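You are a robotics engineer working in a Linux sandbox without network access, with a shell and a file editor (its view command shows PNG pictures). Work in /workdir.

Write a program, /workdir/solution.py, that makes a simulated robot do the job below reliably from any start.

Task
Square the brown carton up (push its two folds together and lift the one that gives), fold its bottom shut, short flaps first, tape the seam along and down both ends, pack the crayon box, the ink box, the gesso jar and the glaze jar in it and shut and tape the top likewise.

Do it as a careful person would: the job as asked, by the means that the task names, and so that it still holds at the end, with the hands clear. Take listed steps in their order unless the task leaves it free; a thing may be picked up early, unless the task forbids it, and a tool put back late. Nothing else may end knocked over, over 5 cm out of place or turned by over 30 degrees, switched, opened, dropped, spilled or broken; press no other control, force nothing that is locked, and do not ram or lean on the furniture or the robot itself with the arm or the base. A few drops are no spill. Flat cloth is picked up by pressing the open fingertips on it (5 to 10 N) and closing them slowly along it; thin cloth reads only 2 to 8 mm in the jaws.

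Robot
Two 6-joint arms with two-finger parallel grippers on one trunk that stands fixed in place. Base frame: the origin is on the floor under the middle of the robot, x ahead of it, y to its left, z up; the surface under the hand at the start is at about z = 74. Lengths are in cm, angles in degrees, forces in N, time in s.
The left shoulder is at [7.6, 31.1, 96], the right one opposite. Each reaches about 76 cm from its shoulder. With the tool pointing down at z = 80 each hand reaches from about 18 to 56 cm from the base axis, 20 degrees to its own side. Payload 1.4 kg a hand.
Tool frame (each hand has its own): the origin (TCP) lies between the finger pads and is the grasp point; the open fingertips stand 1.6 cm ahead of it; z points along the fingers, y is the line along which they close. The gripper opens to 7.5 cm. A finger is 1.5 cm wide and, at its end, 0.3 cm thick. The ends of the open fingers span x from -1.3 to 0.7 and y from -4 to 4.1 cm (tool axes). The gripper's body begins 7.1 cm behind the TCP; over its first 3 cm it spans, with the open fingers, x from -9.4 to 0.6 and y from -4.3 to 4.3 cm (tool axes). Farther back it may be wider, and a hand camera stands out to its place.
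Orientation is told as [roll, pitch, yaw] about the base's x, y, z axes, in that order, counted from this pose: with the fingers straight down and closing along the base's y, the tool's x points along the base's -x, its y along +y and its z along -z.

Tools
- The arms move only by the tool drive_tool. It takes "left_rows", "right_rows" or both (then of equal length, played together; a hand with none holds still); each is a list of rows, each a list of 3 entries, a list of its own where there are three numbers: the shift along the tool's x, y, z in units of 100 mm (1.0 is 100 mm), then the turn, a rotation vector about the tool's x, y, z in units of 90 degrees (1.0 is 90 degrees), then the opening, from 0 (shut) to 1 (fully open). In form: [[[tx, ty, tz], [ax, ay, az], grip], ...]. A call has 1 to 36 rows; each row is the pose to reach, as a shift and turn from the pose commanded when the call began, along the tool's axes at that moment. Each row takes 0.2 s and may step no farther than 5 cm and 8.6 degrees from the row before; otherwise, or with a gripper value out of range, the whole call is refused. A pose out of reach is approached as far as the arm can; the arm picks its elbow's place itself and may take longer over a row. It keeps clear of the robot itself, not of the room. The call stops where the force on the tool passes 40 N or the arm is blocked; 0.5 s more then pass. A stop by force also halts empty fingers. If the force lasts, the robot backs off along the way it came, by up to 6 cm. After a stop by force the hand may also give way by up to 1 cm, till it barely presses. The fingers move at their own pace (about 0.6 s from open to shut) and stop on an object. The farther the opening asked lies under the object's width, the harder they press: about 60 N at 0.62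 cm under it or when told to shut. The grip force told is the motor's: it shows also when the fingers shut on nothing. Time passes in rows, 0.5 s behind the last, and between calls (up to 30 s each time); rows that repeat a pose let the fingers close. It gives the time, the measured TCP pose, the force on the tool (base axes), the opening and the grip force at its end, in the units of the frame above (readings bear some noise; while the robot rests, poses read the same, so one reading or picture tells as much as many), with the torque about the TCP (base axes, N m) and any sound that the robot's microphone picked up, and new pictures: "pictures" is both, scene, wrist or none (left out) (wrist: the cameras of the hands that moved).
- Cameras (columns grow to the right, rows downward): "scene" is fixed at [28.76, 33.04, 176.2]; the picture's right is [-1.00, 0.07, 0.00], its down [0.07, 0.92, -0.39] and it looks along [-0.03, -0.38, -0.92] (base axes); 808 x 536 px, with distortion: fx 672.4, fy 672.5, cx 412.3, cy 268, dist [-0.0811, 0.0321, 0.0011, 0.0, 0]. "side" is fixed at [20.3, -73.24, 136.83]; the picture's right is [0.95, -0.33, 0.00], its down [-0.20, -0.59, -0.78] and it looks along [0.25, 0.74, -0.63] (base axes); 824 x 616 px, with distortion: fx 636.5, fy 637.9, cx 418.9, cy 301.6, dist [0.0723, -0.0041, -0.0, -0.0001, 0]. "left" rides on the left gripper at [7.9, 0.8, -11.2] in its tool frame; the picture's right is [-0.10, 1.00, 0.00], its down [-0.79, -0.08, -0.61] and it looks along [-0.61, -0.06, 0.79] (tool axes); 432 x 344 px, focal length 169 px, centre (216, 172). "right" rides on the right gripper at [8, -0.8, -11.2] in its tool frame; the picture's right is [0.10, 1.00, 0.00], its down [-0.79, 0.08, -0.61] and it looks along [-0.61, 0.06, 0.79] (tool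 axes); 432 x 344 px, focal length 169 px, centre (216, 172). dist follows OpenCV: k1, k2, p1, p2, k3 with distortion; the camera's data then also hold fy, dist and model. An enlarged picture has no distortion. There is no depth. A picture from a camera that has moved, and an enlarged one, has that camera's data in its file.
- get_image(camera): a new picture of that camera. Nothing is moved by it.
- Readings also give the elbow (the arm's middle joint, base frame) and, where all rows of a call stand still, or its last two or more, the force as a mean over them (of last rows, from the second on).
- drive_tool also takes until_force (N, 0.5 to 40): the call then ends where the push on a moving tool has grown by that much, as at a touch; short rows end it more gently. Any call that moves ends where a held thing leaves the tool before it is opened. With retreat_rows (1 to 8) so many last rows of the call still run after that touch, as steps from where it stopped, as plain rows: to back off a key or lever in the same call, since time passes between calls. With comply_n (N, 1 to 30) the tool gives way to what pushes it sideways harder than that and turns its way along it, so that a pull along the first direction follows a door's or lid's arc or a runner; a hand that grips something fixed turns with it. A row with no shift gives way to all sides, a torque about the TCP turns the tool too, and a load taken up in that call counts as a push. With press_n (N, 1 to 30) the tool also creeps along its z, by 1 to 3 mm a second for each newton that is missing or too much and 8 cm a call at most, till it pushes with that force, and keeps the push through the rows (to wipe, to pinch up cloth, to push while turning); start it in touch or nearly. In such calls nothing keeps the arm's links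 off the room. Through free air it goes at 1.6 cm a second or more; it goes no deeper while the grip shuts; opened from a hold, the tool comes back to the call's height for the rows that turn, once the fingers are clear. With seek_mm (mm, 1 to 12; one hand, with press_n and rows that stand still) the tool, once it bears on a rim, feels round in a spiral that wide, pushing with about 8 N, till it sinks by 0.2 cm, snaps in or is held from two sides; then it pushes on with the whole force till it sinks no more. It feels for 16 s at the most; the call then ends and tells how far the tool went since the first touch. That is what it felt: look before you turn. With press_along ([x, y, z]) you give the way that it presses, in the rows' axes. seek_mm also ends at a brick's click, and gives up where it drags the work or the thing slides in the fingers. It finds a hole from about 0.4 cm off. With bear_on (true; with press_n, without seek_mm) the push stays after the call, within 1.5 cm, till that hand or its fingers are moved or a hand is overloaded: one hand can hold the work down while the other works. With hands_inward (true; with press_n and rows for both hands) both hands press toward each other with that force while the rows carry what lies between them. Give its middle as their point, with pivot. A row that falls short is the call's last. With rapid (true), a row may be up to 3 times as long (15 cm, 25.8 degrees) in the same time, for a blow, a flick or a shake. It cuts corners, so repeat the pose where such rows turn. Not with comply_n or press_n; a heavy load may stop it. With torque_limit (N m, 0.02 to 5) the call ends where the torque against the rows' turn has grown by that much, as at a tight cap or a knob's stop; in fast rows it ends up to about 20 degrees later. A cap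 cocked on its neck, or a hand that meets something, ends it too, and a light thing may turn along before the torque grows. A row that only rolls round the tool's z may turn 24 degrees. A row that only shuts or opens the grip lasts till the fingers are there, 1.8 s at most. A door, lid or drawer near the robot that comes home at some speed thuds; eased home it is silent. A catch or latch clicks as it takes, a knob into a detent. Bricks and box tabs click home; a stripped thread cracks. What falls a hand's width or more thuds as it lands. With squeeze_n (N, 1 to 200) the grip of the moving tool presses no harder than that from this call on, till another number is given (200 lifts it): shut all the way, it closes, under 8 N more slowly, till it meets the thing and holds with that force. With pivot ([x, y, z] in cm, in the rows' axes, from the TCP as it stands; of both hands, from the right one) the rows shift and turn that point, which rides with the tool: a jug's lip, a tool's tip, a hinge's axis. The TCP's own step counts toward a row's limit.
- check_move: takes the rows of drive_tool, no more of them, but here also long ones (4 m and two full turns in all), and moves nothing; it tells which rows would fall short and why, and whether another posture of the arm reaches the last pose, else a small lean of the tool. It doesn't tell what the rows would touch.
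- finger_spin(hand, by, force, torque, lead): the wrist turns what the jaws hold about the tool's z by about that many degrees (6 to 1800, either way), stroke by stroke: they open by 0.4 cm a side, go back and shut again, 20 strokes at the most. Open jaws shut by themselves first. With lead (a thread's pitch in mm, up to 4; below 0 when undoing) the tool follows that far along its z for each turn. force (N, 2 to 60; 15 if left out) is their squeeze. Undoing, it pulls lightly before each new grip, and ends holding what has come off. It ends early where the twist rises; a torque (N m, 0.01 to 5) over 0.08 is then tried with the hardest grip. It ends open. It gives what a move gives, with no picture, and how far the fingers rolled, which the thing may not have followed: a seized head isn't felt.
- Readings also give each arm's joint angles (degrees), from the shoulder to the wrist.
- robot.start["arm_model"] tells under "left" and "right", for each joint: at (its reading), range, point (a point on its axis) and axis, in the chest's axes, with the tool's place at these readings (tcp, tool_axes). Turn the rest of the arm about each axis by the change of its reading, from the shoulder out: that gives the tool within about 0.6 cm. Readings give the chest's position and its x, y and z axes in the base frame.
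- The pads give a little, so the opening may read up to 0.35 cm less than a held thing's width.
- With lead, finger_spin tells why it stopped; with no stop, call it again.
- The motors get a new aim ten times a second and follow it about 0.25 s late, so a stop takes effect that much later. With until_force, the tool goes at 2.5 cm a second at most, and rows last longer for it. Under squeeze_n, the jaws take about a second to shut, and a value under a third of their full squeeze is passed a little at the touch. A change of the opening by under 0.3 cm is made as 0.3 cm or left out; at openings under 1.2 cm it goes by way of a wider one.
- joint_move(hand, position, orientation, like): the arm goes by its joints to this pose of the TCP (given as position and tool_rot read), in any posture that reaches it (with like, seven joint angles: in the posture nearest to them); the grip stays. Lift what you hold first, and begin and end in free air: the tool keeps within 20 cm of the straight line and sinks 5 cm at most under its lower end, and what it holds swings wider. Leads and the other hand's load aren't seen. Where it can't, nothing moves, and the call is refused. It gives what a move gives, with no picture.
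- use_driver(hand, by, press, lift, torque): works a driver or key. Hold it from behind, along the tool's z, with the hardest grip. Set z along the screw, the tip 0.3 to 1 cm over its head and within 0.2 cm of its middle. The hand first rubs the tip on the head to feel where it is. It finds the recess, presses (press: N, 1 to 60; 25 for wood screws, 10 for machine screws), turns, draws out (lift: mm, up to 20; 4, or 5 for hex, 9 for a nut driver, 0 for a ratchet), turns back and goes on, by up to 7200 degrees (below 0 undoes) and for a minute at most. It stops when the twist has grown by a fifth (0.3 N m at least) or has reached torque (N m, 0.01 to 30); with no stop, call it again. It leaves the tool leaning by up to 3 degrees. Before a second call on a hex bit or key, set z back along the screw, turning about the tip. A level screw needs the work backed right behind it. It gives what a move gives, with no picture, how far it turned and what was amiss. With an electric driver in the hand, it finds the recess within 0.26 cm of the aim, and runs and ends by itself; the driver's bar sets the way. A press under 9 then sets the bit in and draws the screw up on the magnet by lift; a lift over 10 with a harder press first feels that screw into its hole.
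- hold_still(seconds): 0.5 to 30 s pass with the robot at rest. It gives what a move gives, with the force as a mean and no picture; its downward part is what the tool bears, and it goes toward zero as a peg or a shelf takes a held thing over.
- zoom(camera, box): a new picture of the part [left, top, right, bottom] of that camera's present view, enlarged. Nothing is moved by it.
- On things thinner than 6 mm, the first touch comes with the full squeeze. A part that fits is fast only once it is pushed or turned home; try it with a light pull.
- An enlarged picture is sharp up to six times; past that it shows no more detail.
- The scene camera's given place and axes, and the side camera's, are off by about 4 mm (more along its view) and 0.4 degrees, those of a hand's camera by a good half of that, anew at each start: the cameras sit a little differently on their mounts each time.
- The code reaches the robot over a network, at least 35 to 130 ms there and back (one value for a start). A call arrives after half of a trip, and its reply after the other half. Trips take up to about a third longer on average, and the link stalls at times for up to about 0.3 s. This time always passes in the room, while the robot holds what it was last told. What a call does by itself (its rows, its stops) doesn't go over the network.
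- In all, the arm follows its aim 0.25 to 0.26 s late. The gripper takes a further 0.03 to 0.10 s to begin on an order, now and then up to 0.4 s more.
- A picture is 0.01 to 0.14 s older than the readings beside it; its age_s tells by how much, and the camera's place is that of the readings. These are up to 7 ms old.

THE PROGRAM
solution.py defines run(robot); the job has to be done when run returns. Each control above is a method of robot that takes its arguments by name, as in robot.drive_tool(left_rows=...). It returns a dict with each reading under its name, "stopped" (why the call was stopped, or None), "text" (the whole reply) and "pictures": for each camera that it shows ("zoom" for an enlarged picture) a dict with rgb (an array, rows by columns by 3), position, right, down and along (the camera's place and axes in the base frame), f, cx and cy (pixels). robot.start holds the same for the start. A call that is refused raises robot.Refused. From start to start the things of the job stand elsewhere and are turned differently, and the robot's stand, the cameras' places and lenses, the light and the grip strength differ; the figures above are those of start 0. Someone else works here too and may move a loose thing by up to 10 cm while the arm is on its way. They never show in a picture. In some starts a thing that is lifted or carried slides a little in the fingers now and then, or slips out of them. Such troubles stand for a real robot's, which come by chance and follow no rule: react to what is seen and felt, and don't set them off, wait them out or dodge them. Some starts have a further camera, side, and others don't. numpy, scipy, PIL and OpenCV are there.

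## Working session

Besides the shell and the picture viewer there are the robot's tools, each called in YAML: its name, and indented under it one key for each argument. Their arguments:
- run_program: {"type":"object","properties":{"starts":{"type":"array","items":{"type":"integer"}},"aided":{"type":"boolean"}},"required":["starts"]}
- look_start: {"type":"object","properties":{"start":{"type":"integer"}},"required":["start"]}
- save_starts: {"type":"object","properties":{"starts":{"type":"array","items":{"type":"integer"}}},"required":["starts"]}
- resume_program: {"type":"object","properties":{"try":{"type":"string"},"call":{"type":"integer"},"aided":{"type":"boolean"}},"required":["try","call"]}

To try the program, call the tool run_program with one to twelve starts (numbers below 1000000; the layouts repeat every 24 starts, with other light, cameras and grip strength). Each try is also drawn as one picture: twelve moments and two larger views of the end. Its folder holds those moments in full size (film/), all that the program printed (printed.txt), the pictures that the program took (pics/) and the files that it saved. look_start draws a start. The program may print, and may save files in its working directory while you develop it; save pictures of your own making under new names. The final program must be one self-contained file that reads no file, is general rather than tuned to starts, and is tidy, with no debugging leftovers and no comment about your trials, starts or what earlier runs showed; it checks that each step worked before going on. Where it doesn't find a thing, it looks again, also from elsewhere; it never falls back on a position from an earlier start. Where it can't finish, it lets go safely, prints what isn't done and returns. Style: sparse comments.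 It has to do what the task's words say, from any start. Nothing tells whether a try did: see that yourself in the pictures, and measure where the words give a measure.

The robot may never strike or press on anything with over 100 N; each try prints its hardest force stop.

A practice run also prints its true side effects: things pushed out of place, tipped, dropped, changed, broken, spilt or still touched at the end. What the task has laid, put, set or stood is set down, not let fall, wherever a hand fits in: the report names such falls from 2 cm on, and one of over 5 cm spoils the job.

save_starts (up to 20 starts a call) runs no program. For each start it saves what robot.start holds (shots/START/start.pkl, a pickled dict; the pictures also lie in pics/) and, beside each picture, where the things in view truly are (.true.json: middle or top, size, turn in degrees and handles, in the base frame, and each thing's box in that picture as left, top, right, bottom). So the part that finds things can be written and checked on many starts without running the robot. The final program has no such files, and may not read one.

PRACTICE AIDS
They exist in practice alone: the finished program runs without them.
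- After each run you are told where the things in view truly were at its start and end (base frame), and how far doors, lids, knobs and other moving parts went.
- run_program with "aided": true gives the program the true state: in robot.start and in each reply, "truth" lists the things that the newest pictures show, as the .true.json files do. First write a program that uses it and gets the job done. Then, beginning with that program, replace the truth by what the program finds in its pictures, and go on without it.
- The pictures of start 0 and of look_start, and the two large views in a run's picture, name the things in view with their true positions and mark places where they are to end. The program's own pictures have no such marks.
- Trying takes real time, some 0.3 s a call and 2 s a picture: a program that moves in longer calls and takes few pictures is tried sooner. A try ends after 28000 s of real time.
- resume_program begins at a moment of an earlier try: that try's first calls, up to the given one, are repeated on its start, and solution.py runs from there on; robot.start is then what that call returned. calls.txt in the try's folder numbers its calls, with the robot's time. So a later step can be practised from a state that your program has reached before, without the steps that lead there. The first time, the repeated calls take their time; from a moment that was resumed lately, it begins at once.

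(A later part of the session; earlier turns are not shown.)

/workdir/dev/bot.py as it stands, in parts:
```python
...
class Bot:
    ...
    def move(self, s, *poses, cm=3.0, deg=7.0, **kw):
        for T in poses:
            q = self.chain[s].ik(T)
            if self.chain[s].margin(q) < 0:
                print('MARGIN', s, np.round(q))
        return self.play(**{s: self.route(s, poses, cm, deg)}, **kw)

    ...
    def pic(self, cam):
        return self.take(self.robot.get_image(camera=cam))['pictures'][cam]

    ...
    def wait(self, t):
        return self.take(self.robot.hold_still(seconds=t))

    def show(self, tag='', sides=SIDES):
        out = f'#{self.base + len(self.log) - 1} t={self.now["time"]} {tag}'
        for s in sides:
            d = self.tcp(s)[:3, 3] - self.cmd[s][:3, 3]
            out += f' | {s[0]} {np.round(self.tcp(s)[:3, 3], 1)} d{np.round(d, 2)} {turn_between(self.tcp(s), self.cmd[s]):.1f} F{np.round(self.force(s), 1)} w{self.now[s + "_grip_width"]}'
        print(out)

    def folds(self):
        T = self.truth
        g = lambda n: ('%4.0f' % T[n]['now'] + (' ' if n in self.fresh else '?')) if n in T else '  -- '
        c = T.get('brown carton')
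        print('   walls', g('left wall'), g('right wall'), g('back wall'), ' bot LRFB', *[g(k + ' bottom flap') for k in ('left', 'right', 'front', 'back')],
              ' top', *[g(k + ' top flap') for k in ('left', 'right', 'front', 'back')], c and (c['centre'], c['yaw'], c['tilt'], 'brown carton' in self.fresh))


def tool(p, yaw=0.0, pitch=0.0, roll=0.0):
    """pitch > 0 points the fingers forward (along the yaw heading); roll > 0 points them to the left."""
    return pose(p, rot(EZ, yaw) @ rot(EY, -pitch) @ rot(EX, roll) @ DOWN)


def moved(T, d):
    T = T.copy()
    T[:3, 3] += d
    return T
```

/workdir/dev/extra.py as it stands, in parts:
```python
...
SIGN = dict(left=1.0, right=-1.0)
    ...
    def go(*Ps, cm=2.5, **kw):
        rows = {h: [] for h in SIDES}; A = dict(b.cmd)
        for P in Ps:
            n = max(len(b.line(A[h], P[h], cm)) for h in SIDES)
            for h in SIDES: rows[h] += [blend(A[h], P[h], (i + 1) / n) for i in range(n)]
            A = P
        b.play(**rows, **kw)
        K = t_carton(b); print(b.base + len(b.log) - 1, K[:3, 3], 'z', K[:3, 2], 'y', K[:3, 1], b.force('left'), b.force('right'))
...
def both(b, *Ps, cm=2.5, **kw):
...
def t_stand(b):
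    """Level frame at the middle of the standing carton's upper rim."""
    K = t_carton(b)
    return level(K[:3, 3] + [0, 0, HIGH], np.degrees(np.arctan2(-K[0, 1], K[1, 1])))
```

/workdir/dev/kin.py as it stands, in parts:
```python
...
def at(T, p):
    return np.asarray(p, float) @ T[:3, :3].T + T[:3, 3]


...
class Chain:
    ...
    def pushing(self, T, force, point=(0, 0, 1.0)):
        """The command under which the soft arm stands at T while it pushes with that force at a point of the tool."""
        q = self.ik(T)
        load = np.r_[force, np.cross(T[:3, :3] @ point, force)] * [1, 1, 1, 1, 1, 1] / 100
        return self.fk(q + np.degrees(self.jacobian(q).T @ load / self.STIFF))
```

resume_program:
  try: "runs/022_start15"
  call: 65
  aided: true

```text
start 15: the program ran to its end; ended at 200 s after 17 calls; force stops 0; side effects: none; picture: runs/023_start15/film.png
truly, at the start (base frame, cm): brown carton middle [44.0, -3.5, 74.2], turned -90.0 degrees; crayon box middle [43.5, 17.5, 75.2], turned -87.0 degrees; brown carton inside top [39.5, -3.5, 82.3], turned -90.0 degrees; ink box middle [55.8, 24.6, 75.8], turned -10.0 degrees; gesso jar middle [31.4, 11.0, 76.0], turned -83.0 degrees; glaze jar middle [34.5, 22.0, 76.0], turned -90.0 degrees; brown carton left bottom flap middle [35.3, -0.5, 74.8], turned to 0.0 degrees (shut 90.0, open 0.0); brown carton front bottom flap middle [34.9, -3.5, 74.2], turned to 0.0 degrees (shut 90.0, open 0.0); brown carton back bottom flap middle [34.9, -19.5, 75.1], turned to 0.0 degrees (shut 90.0, open 0.0); brown carton left wall middle [44.0, -0.5, 74.8], turned to 2.0 degrees (shut 90.0, open 0.0); brown carton back wall middle [44.0, -19.5, 75.1], turned to 178.0 degrees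 (shut 90.0, open 0.0); brown carton left top flap middle [52.7, -0.5, 74.8], turned to 0.0 degrees (shut 90.0, open 0.0); brown carton front top flap middle [53.1, -3.5, 74.2], turned to 0.0 degrees (shut 90.0, open 0.0); brown carton back top flap middle [53.1, -19.5, 75.1], turned to 0.0 degrees (shut 90.0, open 0.0); leaflet middle [69.1, -11.5, 87.3], turned -90.0 degrees
truly, at the end (base frame, cm): brown carton middle [35.2, -3.3, 87.1], turned -127.0 degrees; crayon box middle [43.5, 17.5, 75.2], turned -87.0 degrees; brown carton inside top [41.8, -8.2, 91.6], turned -127.0 degrees; ink box middle [55.8, 24.6, 75.8], turned -10.0 degrees; gesso jar middle [31.4, 11.0, 76.0], turned -83.0 degrees; glaze jar middle [34.5, 22.0, 76.0], turned -90.0 degrees; brown carton front bottom flap middle [35.3, -3.4, 96.3], turned to 1.3 degrees (shut 90.0, open 0.0); brown carton back bottom flap middle [48.1, -13.3, 96.2], turned to 1.0 degrees (shut 90.0, open 0.0); brown carton right bottom flap middle [37.3, -14.2, 93.1], turned to 71.7 degrees (shut 90.0, open 0.0); brown carton left bottom flap middle [46.0, -2.5, 92.9], turned to 75.0 degrees (shut 90.0, open 0.0); brown carton back wall middle [48.1, -13.4, 87.1], turned to 91.1 degrees (shut 90.0, open 0.0); brown carton right wall middle [35.0, -17.3, 87.1], turned to 88.9 degrees (shut 90.0, open 0.0); brown carton left wall middle [48.4, 0.6, 87.1], turned to 88.9 degrees (shut 90.0, open 0.0); brown carton front top flap middle [35.2, -3.3, 78.0], turned to 0.6 degrees (shut 90.0, open 0.0); brown carton back top flap middle [47.7, -13.0, 78.0], turned to 7.3 degrees (shut 90.0, open 0.0); brown carton right top flap middle [35.0, -17.2, 78.4], turned to 1.4 degrees (shut 90.0, open 0.0)
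truly, parts that move: brown carton left bottom flap turns from 90 (shut) to 0 (open) degrees: 0 at the start, 0 to 125 on the way, 75 at the end; brown carton front bottom flap turns from 90 (shut) to 0 (open) degrees: 0 at the start, -2.3 to 10.4 on the way, 1.3 at the end; brown carton back bottom flap turns from 90 (shut) to 0 (open) degrees: 0 at the start, -3.2 to 9.8 on the way, 1 at the end; brown carton left wall turns from 90 (shut) to 0 (open) degrees: 2 at the start, 2 to 90.2 on the way, 88.9 at the end; brown carton back wall turns from 90 (shut) to 0 (open) degrees: 178 at the start, 89.8 to 178 on the way, 91.1 at the end; brown carton left top flap turns from 90 (shut) to 0 (open) degrees: 0 at the start, -1 to 0 on the way, -1 at the end; brown carton front top flap turns from 90 (shut) to 0 (open) degrees: 0 at the start, -11.9 to 7.2 on the way, 0.6 at the end; brown carton back top flap turns from 90 (shut) to 0 (open) degrees: 0 at the start, 0 to 18.6 on the way, 7.3 at the end
[41.8  -8.1  92.15]
#70 t=181.4  | l [30.8 -7.  99.4] d[-0.06  0.16  0.18] 0.3 F[0.1 0.4 0.8] w0.0 | r [52.1 -9.  99. ] d[ 0.12  0.04 -0.17] 0.4 F[2.6 0.  2.5] w0.0
   walls   88    88    92   bot LRFB   75    72    -1     0   top   -0?   --     1     4  ([33.6, -7.9, 87.1], -89.0, 90, True)
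#71 t=183.4 15 | l [33.4 -7.2 99.1] d[-1.34 -0.1  -0.29] 3.4 F[-4.3  1.2  0.9] w0.0 | r [49.7 -9.2 99.6] d[ 1.67 -0.1   0.51] 4.9 F[ 5.  -0.5  2.7] w0.0
   walls   90    90    90   bot LRFB   75    72     7     9   top   -0    --     1     4  ([33.2, -8.0, 87.1], -92.0, 90, True)
#72 t=185.1 30 | l [33.8 -7.3 98.7] d[-2.79 -0.36 -0.11] 7.6 F[-10.3   3.    3.1] w0.0 | r [49.5 -9.1 99.7] d[ 3.65 -0.03  1.29] 10.8 F[ 7.3 -0.6  1.8] w0.0
   walls   90    90    90   bot LRFB   75    72     8     9   top   -0    --    -0     5  ([33.4, -8.0, 87.1], -92.0, 90, True)
#73 t=186.7 45 | l [34.4 -7.4 98.5] d[-3.5  -0.87  0.76] 10.4 F[-15.9   9.1  14.2] w0.0 | r [50.  -9.2 99.8] d[5.7  0.21 2.43] 16.9 F[14.6 -0.7  5.2] w0.0
   walls   90    90    90   bot LRFB   75    72     8     9   top   -0    --    -4     9  ([33.9, -8.1, 87.1], -92.0, 90, True)
#74 t=188.3 60 | l [35.2 -7.5 98. ] d[-3.49 -1.61  1.68] 11.0 F[-17.5   4.2  19.4] w0.0 | r [50.3 -9.4 99.9] d[6.87 0.62 3.67] 21.0 F[16.2  1.4  7.8] w0.0
   walls   90    90    90   bot LRFB   75    72     9     9   top   -0    --    -7    12  ([34.4, -8.2, 87.1], -92.0, 90, True)
#75 t=189.8 75 | l [36.1 -7.7 97.2] d[-2.89 -2.52  2.56] 11.0 F[-17.4   2.6  22.8] w0.0 | r [51.  -9.9 99.4] d[7.91 0.76 4.59] 24.3 F[18.6  3.8  9.6] w0.0
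   walls   90    90    90   bot LRFB   75    73     9     8   top   -0    --   -12    17  ([35.3, -8.2, 87.0], -94.0, 91, True)
#76 t=191.4 90 | l [36.1 -7.5 96.1] d[-2.76 -2.93  3.11] 12.1 F[-21.2   0.4  24.3] w0.0 | r [ 51.3 -10.1  99.2] d[8.09 1.22 5.81] 26.2 F[14.   1.2 18.1] w0.0
   walls   90    90    90   bot LRFB   75    73    10     9   top   -1    --   -12    19  ([35.5, -8.2, 87.0], -94.0, 91, True)
   walls   90    90    90   bot LRFB   76    74    10     9   top   -1    --   -12    19? ([35.6, -8.2, 87.0], -94.0, 91, True)
   walls   90    90    90   bot LRFB   75    75     9    10   top   -1    --    -0    19? ([33.9, -7.3, 87.1], -95.0, 90, True)
   walls   89    89    91   bot LRFB   75    72     1     1   top   -1?    1     1     7  ([35.2, -3.3, 87.1], -127.0, 90, True)
```

```bash
cd /workdir; cat > dev/e6.py <<'EOF'
def main(b):
    b.pic('scene'); b.pic('side')
    W=t_stand(b); print(W[:3,3])
    both(b,{h:moved(b.cmd[h],[0,sg*10,8]) for h,sg in SIGN.items()})
    def P(h,a,r=6.3,off=0.35,F=0,up=0):
        sg=SIGN[h]
        c,s=np.cos(np.radians(a)),np.sin(np.radians(a))
        p=[0,sg*(11-r*s+off*c),-0.35+r*c+off*s+up]
        T=W@tool([0,0,0],-90*sg,np.interp(a,[90,165],[25,5]))
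        return b.chain[h].pushing(moved(T,at(W,p)-at(T,[0.6,0,1.6])),F*W[:3,:3]@[0,-sg*c,-s])
    for h,seq in (('left',((135,5),(150,5),(165,5))),('right',((140,2),(140,10),(140,25)))):
        b.go(h,P(h,70,up=8)); b.move(h,P(h,70,up=1))
        for a1,t in seq:
            b.move(h,*[P(h,a,F=2.5) for a in np.linspace(70,a1,9)],cm=1.5); b.folds(); b.wait(t); b.show(f'{a1} {t}',[h]); b.folds()
            b.move(h,*[P(h,a) for a in np.linspace(a1,65,9)],cm=1.5); b.folds()
        b.move(h,moved(b.cmd[h],[0,SIGN[h]*15,10]),pictures='scene')
    b.folds()
EOF
python3 dev/mk.py dev/e6.py runs/022_start15 65
```

```text
(no output)
```

resume_program:
  try: "runs/022_start15"
  call: 65
  aided: true

```text
start 15: the program ran to its end; ended at 274 s after 27 calls; force stops 1, the hardest at 40 N; side effects: none; picture: runs/024_start15/film.png
truly, at the start (base frame, cm): brown carton middle [44.0, -3.5, 74.2], turned -90.0 degrees; crayon box middle [43.5, 17.5, 75.2], turned -87.0 degrees; brown carton inside top [39.5, -3.5, 82.3], turned -90.0 degrees; ink box middle [55.8, 24.6, 75.8], turned -10.0 degrees; gesso jar middle [31.4, 11.0, 76.0], turned -83.0 degrees; glaze jar middle [34.5, 22.0, 76.0], turned -90.0 degrees; brown carton left bottom flap middle [35.3, -0.5, 74.8], turned to 0.0 degrees (shut 90.0, open 0.0); brown carton front bottom flap middle [34.9, -3.5, 74.2], turned to 0.0 degrees (shut 90.0, open 0.0); brown carton back bottom flap middle [34.9, -19.5, 75.1], turned to 0.0 degrees (shut 90.0, open 0.0); brown carton left wall middle [44.0, -0.5, 74.8], turned to 2.0 degrees (shut 90.0, open 0.0); brown carton back wall middle [44.0, -19.5, 75.1], turned to 178.0 degrees (shut 90.0, open 0.0); brown carton left top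 flap middle [52.7, -0.5, 74.8], turned to 0.0 degrees (shut 90.0, open 0.0); brown carton front top flap middle [53.1, -3.5, 74.2], turned to 0.0 degrees (shut 90.0, open 0.0); brown carton back top flap middle [53.1, -19.5, 75.1], turned to 0.0 degrees (shut 90.0, open 0.0); leaflet middle [69.1, -11.5, 87.3], turned -90.0 degrees
truly, at the end (base frame, cm): brown carton middle [33.9, -14.7, 87.1], turned -73.0 degrees; crayon box middle [43.5, 17.5, 75.2], turned -87.0 degrees; brown carton inside top [41.8, -12.4, 91.6], turned -73.0 degrees; ink box middle [55.8, 24.6, 75.8], turned -10.0 degrees; gesso jar middle [31.4, 11.0, 76.0], turned -83.0 degrees; glaze jar middle [34.5, 22.0, 76.0], turned -90.0 degrees; brown carton right bottom flap middle [44.1, -19.5, 91.2], turned to 98.2 degrees (shut 90.0, open 0.0); brown carton front bottom flap middle [33.9, -14.8, 96.3], turned to -0.9 degrees (shut 90.0, open 0.0); brown carton right wall middle [45.1, -23.4, 87.1], turned to 87.6 degrees (shut 90.0, open 0.0); brown carton back bottom flap middle [49.9, -10.6, 96.3], turned to -1.2 degrees (shut 90.0, open 0.0); brown carton left bottom flap middle [39.6, -5.8, 92.9], turned to 74.5 degrees (shut 90.0, open 0.0); brown carton back wall middle [49.8, -10.6, 87.1], turned to 92.4 degrees (shut 90.0, open 0.0); brown carton left wall middle [38.6, -2.0, 87.1], turned to 87.6 degrees (shut 90.0, open 0.0); brown carton right top flap middle [45.1, -23.4, 78.4], turned to -0.1 degrees (shut 90.0, open 0.0); brown carton front top flap middle [34.0, -14.7, 78.0], turned to 0.8 degrees (shut 90.0, open 0.0); brown carton back top flap middle [49.5, -10.7, 78.0], turned to 3.5 degrees (shut 90.0, open 0.0)
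truly, parts that move: brown carton left bottom flap turns from 90 (shut) to 0 (open) degrees: 0 at the start, 0 to 123.9 on the way, 74.5 at the end; brown carton front bottom flap turns from 90 (shut) to 0 (open) degrees: 0 at the start, -0.9 to 0 on the way, -0.9 at the end; brown carton back bottom flap turns from 90 (shut) to 0 (open) degrees: 0 at the start, -1.4 to 0 on the way, -1.2 at the end; brown carton left wall turns from 90 (shut) to 0 (open) degrees: 2 at the start, 2 to 88.5 on the way, 87.6 at the end; brown carton back wall turns from 90 (shut) to 0 (open) degrees: 178 at the start, 91.5 to 178 on the way, 92.4 at the end; brown carton left top flap turns from 90 (shut) to 0 (open) degrees: 0 at the start, 0 to 0 on the way, -0 at the end; brown carton front top flap turns from 90 (shut) to 0 (open) degrees: 0 at the start, -0.6 to 1.2 on the way, 0.8 at the end; brown carton back top flap turns from 90 (shut) to 0 (open) degrees: 0 at the start, 0 to 4.9 on the way, 3.5 at the end
t LRFB   76    74    -1    -1   top   -0     0?    0     4  ([33.9, -3.0, 87.1], -87.0, 90, True)
#78 t=211.0 165 5 | l [41.8 -0.7 88.9] d[ 0.42 -2.11  1.45] 6.5 F[-1.1 -2.4 21.8] w0.0
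   walls   88    88    92   bot LRFB   76    74    -1    -1   top   -0     0?   -0     5  ([33.9, -3.0, 87.1], -87.0, 90, True)
   walls   88    88    92   bot LRFB   75    72    -1    -1   top   -0     0?   -0     4  ([33.9, -3.2, 87.1], -87.0, 90, True)
MARGIN left [ 22.  29.  48.  93.  67. -65.]
STOPPED 80  ['left hand out of reach, approached as far as the arm can: row 7 (row 7: joint 4 at its end (1 is at the shoulder); short by 2.7 cm and 0.0 degrees)']
   walls   88    88    92   bot LRFB   78   147    -1    -1   top   -0?    0    -1     5  ([34.0, -8.1, 89.9], -87.0, 90, True)
#84 t=224.4 140 2 | r [ 41.8 -14.9  89. ] d[0.1  0.26 0.17] 1.1 F[-0.1  0.8  3. ] w0.0
   walls   88    88    92   bot LRFB   78   147    -1    -1   top   -0?    0    -1     5  ([34.0, -8.1, 89.9], -87.0, 89, True)
   walls   88    88    92   bot LRFB   67    85    -1    -1   top   -0?    0    -1     4  ([34.0, -2.7, 87.1], -87.0, 90, True)
STOPPED 86 stopped in row 8 (right hand): the force on the tool passed its limit at 40 []
   walls   88    88    92   bot LRFB   67   115    -1    -1   top   -0?    0    -0     4  ([32.7, -7.1, 87.4], -75.0, 90, True)
#87 t=239.4 140 10 | r [ 42.7 -12.8  92.4] d[ 0.01 -0.02  0.03] 0.1 F[-0.3  0.1  1.2] w0.0
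   walls   88    88    92   bot LRFB   67   113    -1    -1   top   -0?   -0     0     4  ([32.6, -7.4, 87.1], -74.0, 90, True)
   walls   88    88    92   bot LRFB   67    85    -1    -1   top   -0?   -0     1     4  ([33.9, -13.8, 87.1], -73.0, 90, True)
   walls   88    88    92   bot LRFB   72    98    -1    -1   top   -0?   -0     1     4  ([34.0, -14.9, 87.3], -73.0, 90, True)
#90 t=270.1 140 25 | r [ 41.7 -14.6  89. ] d[-0.02  0.47  0.24] 1.9 F[0.3 0.  3.6] w0.0
   walls   88    88    92   bot LRFB   74   100    -1    -1   top   -0?   -0     1     4  ([33.9, -14.8, 87.3], -73.0, 90, True)
   walls   88    88    92   bot LRFB   74    98    -1    -1   top   -0?   -0     1     4  ([33.9, -14.7, 87.1], -73.0, 90, True)
MARGIN right [ -3.  26.  52. 104.  65. -94.]
STOPPED 92  ['right hand out of reach, approached as far as the arm can: row 5 (row 5: joint 4 at its end (1 is at the shoulder); short by 1.7 cm and 0.0 degrees)']
   walls   88    88    92   bot LRFB   74    98    -1    -1   top   -0?   -0     1     4  ([33.9, -14.7, 87.1], -73.0, 90, True)
```

```bash
cd /workdir; head -5 $(ls -d runs/* | tail -1)/printed.txt | cut -c1-200
```

```text
[41.8  -8.1  92.15]
MARGIN left [ 40.  42.  25.  96.  71. -46.]
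STOPPED 69  ['left hand out of reach, approached as far as the arm can: row 11 (row 11: joint 4 at its end (1 is at the shoulder); short by 0.6 cm and 4.0 degrees)']
   walls   88    88    92   bot LRFB  124    72    -1    -1   top   -0     0?    1     4  ([33.6, -5.3, 87.1], -89.0, 90, True)
#72 t=190.3 135 5 | l [41.6 -1.6 89.3] d[ 0.16 -0.33  0.17] 1.3 F[ 0.4 -0.4  2. ] w0.0
```

```bash
cd /workdir; cat > dev/e6.py <<'EOF'
def main(b):
    b.pic('scene'); b.pic('side')
    W=t_stand(b); print(W[:3,3])
    def tipat(T,p,F=(0,0,0),lead=(0,0,1.6)):
        T=W@T; return moved(T,at(W,p)-at(T,lead))
    def LF(h,a,r=6.0,off=0.8,F=0,up=0,y=0):
        sg=SIGN[h]; c,s=np.cos(np.radians(a)),np.sin(np.radians(a)); o=off-0.4*s
        T=tipat(tool([0,0,0],-55,58) if h=='left' else tool([0,0,0],60,35),[-sg*(8-r*s+o*c),y,r*c+o*s+up],lead=[0.6*s,0,1.6])
        return b.chain[h].pushing(T,F*W[:3,:3]@[sg*c,0,-s])
    both(b,{h:moved(b.cmd[h],[0,sg*6,4]) for h,sg in SIGN.items()})
    b.go('left',LF('left',0,off=2.5,up=5,y=8)); b.move('left',LF('left',0,off=2.5,y=8))
    H=lambda z:tipat(tool([0,0,0],0,17),[2,0,z],lead=[0.6,0,1.6])
    b.grip['right']=1
    b.go('right',H(7)); b.move('right',H(3.5),pictures='wrist'); b.move('right',H(-1.5),cm=0.7,pictures='scene'); b.show('hold'); b.folds()
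    a0=0
    for a1 in (15,30,45,60,75,90):
        b.move('left',*[LF('left',a,F=min(4,a*0.06),y=8) for a in np.linspace(a0,a1,3)],cm=0.7); b.show(f'{a1}'); b.folds(); a0=a1
    b.pic('side')
    b.move('right',H(12)); b.folds()
    b.grip['right']=0
    b.go('right',LF('right',0,off=2.5,up=5,y=-3)); b.move('right',LF('right',0,off=2.5,y=-3)); b.folds()
    b.move('right',*[LF('right',a,F=min(4,a*0.06),y=-3) for a in np.linspace(0,90,10)],cm=0.7,pictures='scene'); b.show('far'); b.folds()
    b.wait(4); b.pic('side')
    both(b,*[{h:LF(h,a,y=y) for h,y in (('left',8),('right',-3))} for a in np.linspace(90,30,5)]); b.folds()
    both(b,{h:moved(b.cmd[h],[0,sg*6,3]) for h,sg in SIGN.items()},pictures='scene'); b.pic('side'); b.folds()
EOF
python3 dev/mk.py dev/e6.py runs/022_start15 65
```

```text
(no output)
```

resume_program:
  try: "runs/022_start15"
  call: 65
  aided: true

```text
start 15: the program ran to its end; ended at 213 s after 24 calls; force stops 0; side effects: none; picture: runs/025_start15/film.png
truly, at the start (base frame, cm): brown carton middle [44.0, -3.5, 74.2], turned -90.0 degrees; crayon box middle [43.5, 17.5, 75.2], turned -87.0 degrees; brown carton inside top [39.5, -3.5, 82.3], turned -90.0 degrees; ink box middle [55.8, 24.6, 75.8], turned -10.0 degrees; gesso jar middle [31.4, 11.0, 76.0], turned -83.0 degrees; glaze jar middle [34.5, 22.0, 76.0], turned -90.0 degrees; brown carton left bottom flap middle [35.3, -0.5, 74.8], turned to 0.0 degrees (shut 90.0, open 0.0); brown carton front bottom flap middle [34.9, -3.5, 74.2], turned to 0.0 degrees (shut 90.0, open 0.0); brown carton back bottom flap middle [34.9, -19.5, 75.1], turned to 0.0 degrees (shut 90.0, open 0.0); brown carton left wall middle [44.0, -0.5, 74.8], turned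 to 2.0 degrees (shut 90.0, open 0.0); brown carton back wall middle [44.0, -19.5, 75.1], turned to 178.0 degrees (shut 90.0, open 0.0); brown carton left top flap middle [52.7, -0.5, 74.8], turned to 0.0 degrees (shut 90.0, open 0.0); brown carton front top flap middle [53.1, -3.5, 74.2], turned to 0.0 degrees (shut 90.0, open 0.0); brown carton back top flap middle [53.1, -19.5, 75.1], turned to 0.0 degrees (shut 90.0, open 0.0); leaflet middle [69.1, -11.5, 87.3], turned -90.0 degrees
truly, at the end (base frame, cm): brown carton middle [38.3, -5.8, 87.1], turned -107.0 degrees; crayon box middle [43.5, 17.5, 75.2], turned -87.0 degrees; brown carton inside top [46.1, -8.3, 91.6], turned -107.0 degrees; ink box middle [55.8, 24.6, 75.8], turned -10.0 degrees; gesso jar middle [31.4, 11.0, 76.0], turned -83.0 degrees; glaze jar middle [34.5, 22.0, 76.0], turned -90.0 degrees; brown carton right bottom flap middle [43.9, -15.2, 93.1], turned to 71.7 degrees (shut 90.0, open 0.0); brown carton back bottom flap middle [54.1, -10.6, 96.3], turned to -1.4 degrees (shut 90.0, open 0.0); brown carton front bottom flap middle [38.4, -5.9, 96.3], turned to 1.4 degrees (shut 90.0, open 0.0); brown carton right wall middle [42.8, -18.9, 87.1], turned to 90.7 degrees (shut 90.0, open 0.0); brown carton left bottom flap middle [48.4, -1.3, 92.9], turned to 75.2 degrees (shut 90.0, open 0.0); brown carton back wall middle [54.0, -10.5, 87.1], turned to 89.3 degrees (shut 90.0, open 0.0); brown carton left wall middle [49.5, 2.5, 87.1], turned to 90.7 degrees (shut 90.0, open 0.0); brown carton right top flap middle [42.8, -18.9, 78.4], turned to 0.0 degrees (shut 90.0, open 0.0); brown carton back top flap middle [53.7, -10.4, 78.0], turned to 4.4 degrees (shut 90.0, open 0.0); brown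 carton front top flap middle [38.2, -5.8, 78.0], turned to -1.3 degrees (shut 90.0, open 0.0)
truly, parts that move: brown carton left bottom flap turns from 90 (shut) to 0 (open) degrees: 0 at the start, 0 to 97.9 on the way, 75.2 at the end; brown carton front bottom flap turns from 90 (shut) to 0 (open) degrees: 0 at the start, -0.9 to 4.2 on the way, 1.4 at the end; brown carton back bottom flap turns from 90 (shut) to 0 (open) degrees: 0 at the start, -2.3 to 0 on the way, -1.4 at the end; brown carton left wall turns from 90 (shut) to 0 (open) degrees: 2 at the start, 2 to 92.3 on the way, 90.7 at the end; brown carton back wall turns from 90 (shut) to 0 (open) degrees: 178 at the start, 87.7 to 178 on the way, 89.3 at the end; brown carton left top flap turns from 90 (shut) to 0 (open) degrees: 0 at the start, 0 to 0 on the way, -0 at the end; brown carton front top flap turns from 90 (shut) to 0 (open) degrees: 0 at the start, -1.8 to 1.2 on the way, -1.3 at the end; brown carton back top flap turns from 90 (shut) to 0 (open) degrees: 0 at the start, 0 to 8 on the way, 4.4 at the end
 bot LRFB   98    97     4    -2   top   -0     0?    1     8  ([34.3, -7.9, 87.2], -89.0, 90, True)
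#75 t=189.2 30 | l [35.2  1.  98.5] d[-0.47  0.01 -0.18] 1.6 F[-1.7  0.5 -0.1] w0.0 | r [44.6 -7.9 92.8] d[0.7  0.16 0.4 ] 1.9 F[0.2 0.5 2.1] w7.52
   walls   91    91    89   bot LRFB   98    98     4    -2   top   -0     0?    1     6  ([35.3, -7.4, 87.1], -95.0, 90, True)
#76 t=190.8 45 | l [36.5  1.2 97.4] d[-0.57  0.03 -0.28] 1.5 F[-1.9  0.8 -0.1] w0.0 | r [44.6 -7.9 92.7] d[0.74 0.16 0.36] 2.0 F[0.7 0.  1.9] w7.52
   walls   92    92    88   bot LRFB   98    98     4    -2   top   -0     0?    1     5  ([36.1, -6.9, 87.1], -100.0, 90, True)
#77 t=192.4 60 | l [37.5  1.3 95.9] d[-0.47 -0.03 -0.19] 1.2 F[-0.8  0.   1.6] w0.0 | r [44.7 -7.9 92.7] d[0.78 0.14 0.35] 2.1 F[ 0.9 -0.1  2.9] w7.52
   walls   92    92    88   bot LRFB   98    98     3    -1   top   -0     0?    0     5  ([36.9, -6.5, 87.1], -103.0, 90, True)
#78 t=193.9 75 | l [37.8  1.4 94.2] d[-0.48 -0.01 -0.13] 1.4 F[-0.6  0.3  1.4] w0.0 | r [44.7 -7.9 92.7] d[0.79 0.13 0.36] 2.1 F[0.  0.6 2.5] w7.52
   walls   92    92    88   bot LRFB   98    98     2    -1   top   -0     0?   -0     6  ([37.2, -6.4, 87.1], -104.0, 90, True)
#79 t=195.5 90 | l [38.1  1.2 93. ] d[-0.13 -0.23  0.36] 0.8 F[-2.2  1.3  3.4] w0.0 | r [44.8 -8.  92.7] d[0.85 0.07 0.36] 2.1 F[ 1.1 -0.6  1.7] w7.52
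   walls   92    92    88   bot LRFB   98    98     2    -1   top   -0     0?   -2     7  ([37.5, -6.5, 87.1], -105.0, 90, True)
MARGIN right [ 30.  49.  10. 106.  98.  28.]
STOPPED 81  ['right hand out of reach, approached as far as the arm can: row 5 (row 5: joint 4 at its end (1 is at the shoulder); short by 2.4 cm and 0.0 degrees)']
   walls   92    92    88   bot LRFB   75    72     1    -1   top   -0     0?   -2     5  ([37.6, -6.5, 87.1], -106.0, 90, True)
   walls   92    92    88   bot LRFB   75    72     1    -1   top   -0     0?   -1     5  ([37.6, -6.5, 87.1], -106.0, 90, True)
#84 t=205.4 far | l [38.2  1.3 92.8] d[-0.08 -0.12  0.17] 0.4 F[-1.4 -0.1  1. ] w0.0 | r [ 43.1 -11.5  93.8] d[0.03 0.31 0.18] 0.7 F[-0.5 -0.1  1.2] w0.0
   walls   92    92    88   bot LRFB   75    89     1    -1   top   -0     0    -1     5? ([37.6, -6.4, 87.1], -106.0, 90, True)
   walls   91    91    89   bot LRFB   75    72     1    -1   top   -0?    0    -1     4  ([38.3, -5.8, 87.1], -107.0, 90, True)
   walls   91    91    89   bot LRFB   75    72     1    -1   top   -0?    0    -1     4  ([38.3, -5.8, 87.1], -107.0, 90, True)
```

```bash
cd /workdir; ls; ls dev tmp; cat dev/kin.py; cat dev/bot.py
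```

```text
__pycache__
dev
pics
runs
shots
solution.py
start0
tmp
dev:
bot.py
cam.py
e1.py
e2.py
e3.py
e4.py
e5.py
e6.py
extra.py
kin.py
mk.py
off.py

tmp:
lay.py
lg.py
m.png
m1.png
m2.png
m3.png
mont.py
t1.py
t2.py
t_kin.py
import numpy as np
from scipy.spatial.transform import Rotation as Rot

DOWN = np.diag([-1.0, 1.0, -1.0])
EX, EY, EZ = np.eye(3)


def unit(v):
    v = np.asarray(v, float)
    return v / np.linalg.norm(v)


def rot(axis, deg):
    return Rot.from_rotvec(unit(axis) * np.radians(deg)).as_matrix()


def pose(p=(0, 0, 0), R=np.eye(3)):
    T = np.eye(4)
    T[:3, :3], T[:3, 3] = R, p
    return T


def inv(T):
    return pose(-T[:3, :3].T @ T[:3, 3], T[:3, :3].T)


def at(T, p):
    return np.asarray(p, float) @ T[:3, :3].T + T[:3, 3]


def turn_between(A, B):
    return np.degrees(Rot.from_matrix(A[:3, :3].T @ B[:3, :3]).magnitude())


def blend(A, B, s):
    w = Rot.from_matrix(A[:3, :3].T @ B[:3, :3]).as_rotvec()
    return pose(A[:3, 3] * (1 - s) + B[:3, 3] * s, A[:3, :3] @ Rot.from_rotvec(w * s).as_matrix())


def axes(z, x):
    z = unit(z)
    x = unit(x - z * np.dot(x, z))
    return np.column_stack([x, np.cross(z, x), z])


def wrap(a):
    return (a + 180.0) % 360.0 - 180.0


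class Chain:
    """Joint angles: base turn, shoulder, elbow, wrist pitch, wrist swing, roll."""
    UPPER, FORE, BEND, WRIST, HAND, OFFSET = 26.4, 25.22, 13.76, 7.39, 16.64, 4.39
    LOW = np.array([-148.0, -88, 2, -88, 2, -118])
    HIGH = np.array([173.0, 118, 175, 88, 178, 118])

    def __init__(self, side):
        self.sign = 1.0 if side == 'right' else -1.0
        self.base = np.array([6.0, -30.0 * self.sign, 96.0])

    def frames(self, q):
        s = self.sign
        A = rot(EZ, s * q[0])
        lean = lambda a: A @ np.array([np.sin(np.radians(a)), 0, np.cos(np.radians(a))])
        shoulder = self.base + 2.0 * A[:, 0]
        elbow = shoulder + self.UPPER * lean(q[1])
        wrist = elbow + self.FORE * lean(q[1] + q[2] - self.BEND)
        pitch = q[1] + q[2] + q[3]
        swing = wrist + self.WRIST * lean(pitch)
        R = A @ rot(EY, pitch) @ rot(EX, s * (q[4] - 90)) @ rot(EZ, s * q[5])
        return shoulder, elbow, wrist, swing, pose(swing + R @ [self.OFFSET, 0, self.HAND], R)

    def fk(self, q):
        return self.frames(q)[-1]

    def ik(self, T):
        s, R = self.sign, T[:3, :3]
        v = T[:3, 3] - R @ [self.OFFSET, 0, self.HAND] - self.base
        turn = np.degrees(np.arctan2(v[1], v[0]))
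        M = rot(EZ, -turn) @ R
        swing = -np.degrees(np.arcsin(np.clip(M[1, 2], -1, 1)))
        pitch = 110 + wrap(np.degrees(np.arctan2(M[0, 2], M[2, 2])) - 110)
        roll = np.degrees(np.arctan2(M[1, 0], M[1, 1]))
        r = np.hypot(v[0], v[1]) - 2.0 - self.WRIST * np.sin(np.radians(pitch))
        h = v[2] - self.WRIST * np.cos(np.radians(pitch))
        d = np.hypot(r, h)
        c = (d * d - self.UPPER ** 2 - self.FORE ** 2) / (2 * self.UPPER * self.FORE)
        knee = np.arccos(np.clip(c, -1, 1))
        shoulder = np.degrees(np.arctan2(r, h) - np.arctan2(self.FORE * np.sin(knee), self.UPPER + self.FORE * np.cos(knee)))
        elbow = np.degrees(knee) + self.BEND - 100 * max(c - 1, 0)
        return np.array([s * turn, shoulder, elbow, pitch - shoulder - elbow, 90 + s * swing, s * roll])

    def margin(self, q):
        low = self.LOW.copy()
        low[2] = self.BEND + 12
        return float(np.minimum(q - low, self.HIGH - q).min())

    def jacobian(self, q):
        """Tool motion (cm, radians) per radian of each joint."""
        T = self.fk(q)
        J = np.zeros((6, 6))
        for i in range(6):
            U = self.fk(q + np.eye(6)[i] * 0.01)
            J[:3, i] = U[:3, 3] - T[:3, 3]
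            J[3:, i] = Rot.from_matrix(U[:3, :3] @ T[:3, :3].T).as_rotvec()
        return J / np.radians(0.01)

    STIFF = np.array([350.0, 350, 350, 13.5, 13.5, 10])

    def pushing(self, T, force, point=(0, 0, 1.0)):
        """The command under which the soft arm stands at T while it pushes with that force at a point of the tool."""
        q = self.ik(T)
        load = np.r_[force, np.cross(T[:3, :3] @ point, force)] * [1, 1, 1, 1, 1, 1] / 100
        return self.fk(q + np.degrees(self.jacobian(q).T @ load / self.STIFF))
import pickle
SIDES = ('left', 'right')


class Bot:
    def __init__(self, robot):
        self.robot = robot
        self.chain = {s: Chain(s) for s in SIDES}
        self.log = []
        self.mem = {}
        self.base = 0
        self.take(robot.start)
        self.cmd = {s: self.tcp(s) for s in SIDES}
        self.grip = {s: min(1.0, self.now[s + '_grip_width'] / 7.5) for s in SIDES}

    def take(self, r, tag=''):
        if 'left_position' in r:
            self.now = r
        if 'truth' in r:
            self.truth = getattr(self, 'truth', {})
            self.truth.update({t['name'].replace('brown carton ', ''): t for t in r['truth']})
            self.fresh = [t['name'].replace('brown carton ', '') for t in r['truth']]
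        self.log.append(dict({k: v for k, v in r.items() if k != 'pictures'}, tag=tag, grip=dict(getattr(self, 'grip', {})), mem={k: (v.tolist() if hasattr(v, 'tolist') else v) for k, v in self.mem.items()}, cmd={s: T.copy() for s, T in getattr(self, 'cmd', {}).items()}))
        return r

    def save(self):
        pickle.dump(self.log, open('log.pkl', 'wb'))

    def tcp(self, s):
        R = Rot.from_euler('xyz', self.now[s + '_tool_rot'], degrees=True).as_matrix() @ DOWN
        return pose(self.now[s + '_position'], R)

    def joints(self, s):
        return np.delete(np.array(self.now[s + '_joint angles'], float), 2)

    def force(self, s):
        return np.array(self.now.get(s + '_mean force', self.now[s + '_contact_force']))

    def play(self, left=None, right=None, **kw):
        plan = {s: [p if isinstance(p, tuple) else (p, None) for p in v] for s, v in (('left', left), ('right', right)) if v}
        n = max(len(v) for v in plan.values())
        for v in plan.values():
            v += [v[-1]] * (n - len(v))
        pics = kw.pop('pictures', 'none')
        for i in range(0, n, 36):
            args = {}
            for s, v in plan.items():
                rows = []
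                for T, g in v[i:i + 36]:
                    self.grip[s] = self.grip[s] if g is None else g
                    D = inv(self.cmd[s]) @ T
                    rows.append([(D[:3, 3] / 10).tolist(), (Rot.from_matrix(D[:3, :3]).as_rotvec() / (np.pi / 2)).tolist(), float(self.grip[s])])
                args[s + '_rows'] = rows
            r = self.robot.drive_tool(pictures=pics if i + 36 >= n else 'none', **args, **kw)
            for s, v in plan.items():
                self.cmd[s] = v[i:i + 36][-1][0].copy()
            self.take(r)
            short = [l for l in r['text'].split('\n') if 'out of reach' in l]
            if r['stopped'] or short:
                print('STOPPED', self.base + len(self.log) - 1, (r['stopped'] or '')[:75], short)
                for s in plan:
                    self.cmd[s] = self.tcp(s)
                self.log[-1]['cmd'] = {s: T.copy() for s, T in self.cmd.items()}
                break
        return r

    def line(self, A, B, cm=3.0, deg=7.0):
        n = int(np.ceil(max(np.linalg.norm(B[:3, 3] - A[:3, 3]) / cm, turn_between(A, B) / deg, 1e-3)))
        return [blend(A, B, (i + 1) / n) for i in range(n)]

    def route(self, s, poses, cm=3.0, deg=7.0):
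        out, A = [], self.cmd[s]
        for B in poses:
            out += self.line(A, B, cm, deg)
            A = B
        return out

    def swing(self, s, B, A=None, cm=3.5, deg=7.0):
        c = self.chain[s]
        A = self.cmd[s] if A is None else A
        qa, qb = c.ik(A), c.ik(B)
        if c.margin(qb) < 0:
            print('MARGIN', s, np.round(qb))
        for n in range(1, 200):
            P = [A] + [c.fk(qa + (qb - qa) * (i + 1) / n) for i in range(n)]
            if all(np.linalg.norm(a[:3, 3] - b[:3, 3]) < cm and turn_between(a, b) < deg for a, b in zip(P, P[1:])):
                return P[1:]

    def move(self, s, *poses, cm=3.0, deg=7.0, **kw):
        for T in poses:
            q = self.chain[s].ik(T)
            if self.chain[s].margin(q) < 0:
                print('MARGIN', s, np.round(q))
        return self.play(**{s: self.route(s, poses, cm, deg)}, **kw)

    def go(self, s, T, **kw):
        return self.play(**{s: self.swing(s, T)}, **kw)

    def jaws(self, s, g, rows=1, **kw):
        return self.play(**{s: [(self.cmd[s], g)] * rows}, **kw)

    def pic(self, cam):
        return self.take(self.robot.get_image(camera=cam))['pictures'][cam]

    def zoom(self, cam, box):
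        return self.take(self.robot.zoom(camera=cam, box=[int(b) for b in box]))['pictures']['zoom']

    def wait(self, t):
        return self.take(self.robot.hold_still(seconds=t))

    def show(self, tag='', sides=SIDES):
        out = f'#{self.base + len(self.log) - 1} t={self.now["time"]} {tag}'
        for s in sides:
            d = self.tcp(s)[:3, 3] - self.cmd[s][:3, 3]
            out += f' | {s[0]} {np.round(self.tcp(s)[:3, 3], 1)} d{np.round(d, 2)} {turn_between(self.tcp(s), self.cmd[s]):.1f} F{np.round(self.force(s), 1)} w{self.now[s + "_grip_width"]}'
        print(out)

    def folds(self):
        T = self.truth
        g = lambda n: ('%4.0f' % T[n]['now'] + (' ' if n in self.fresh else '?')) if n in T else '  -- '
        c = T.get('brown carton')
        print('   walls', g('left wall'), g('right wall'), g('back wall'), ' bot LRFB', *[g(k + ' bottom flap') for k in ('left', 'right', 'front', 'back')],
              ' top', *[g(k + ' top flap') for k in ('left', 'right', 'front', 'back')], c and (c['centre'], c['yaw'], c['tilt'], 'brown carton' in self.fresh))


def tool(p, yaw=0.0, pitch=0.0, roll=0.0):
    """pitch > 0 points the fingers forward (along the yaw heading); roll > 0 points them to the left."""
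    return pose(p, rot(EZ, yaw) @ rot(EY, -pitch) @ rot(EX, roll) @ DOWN)


def moved(T, d):
    T = T.copy()
    T[:3, 3] += d
    return T
```

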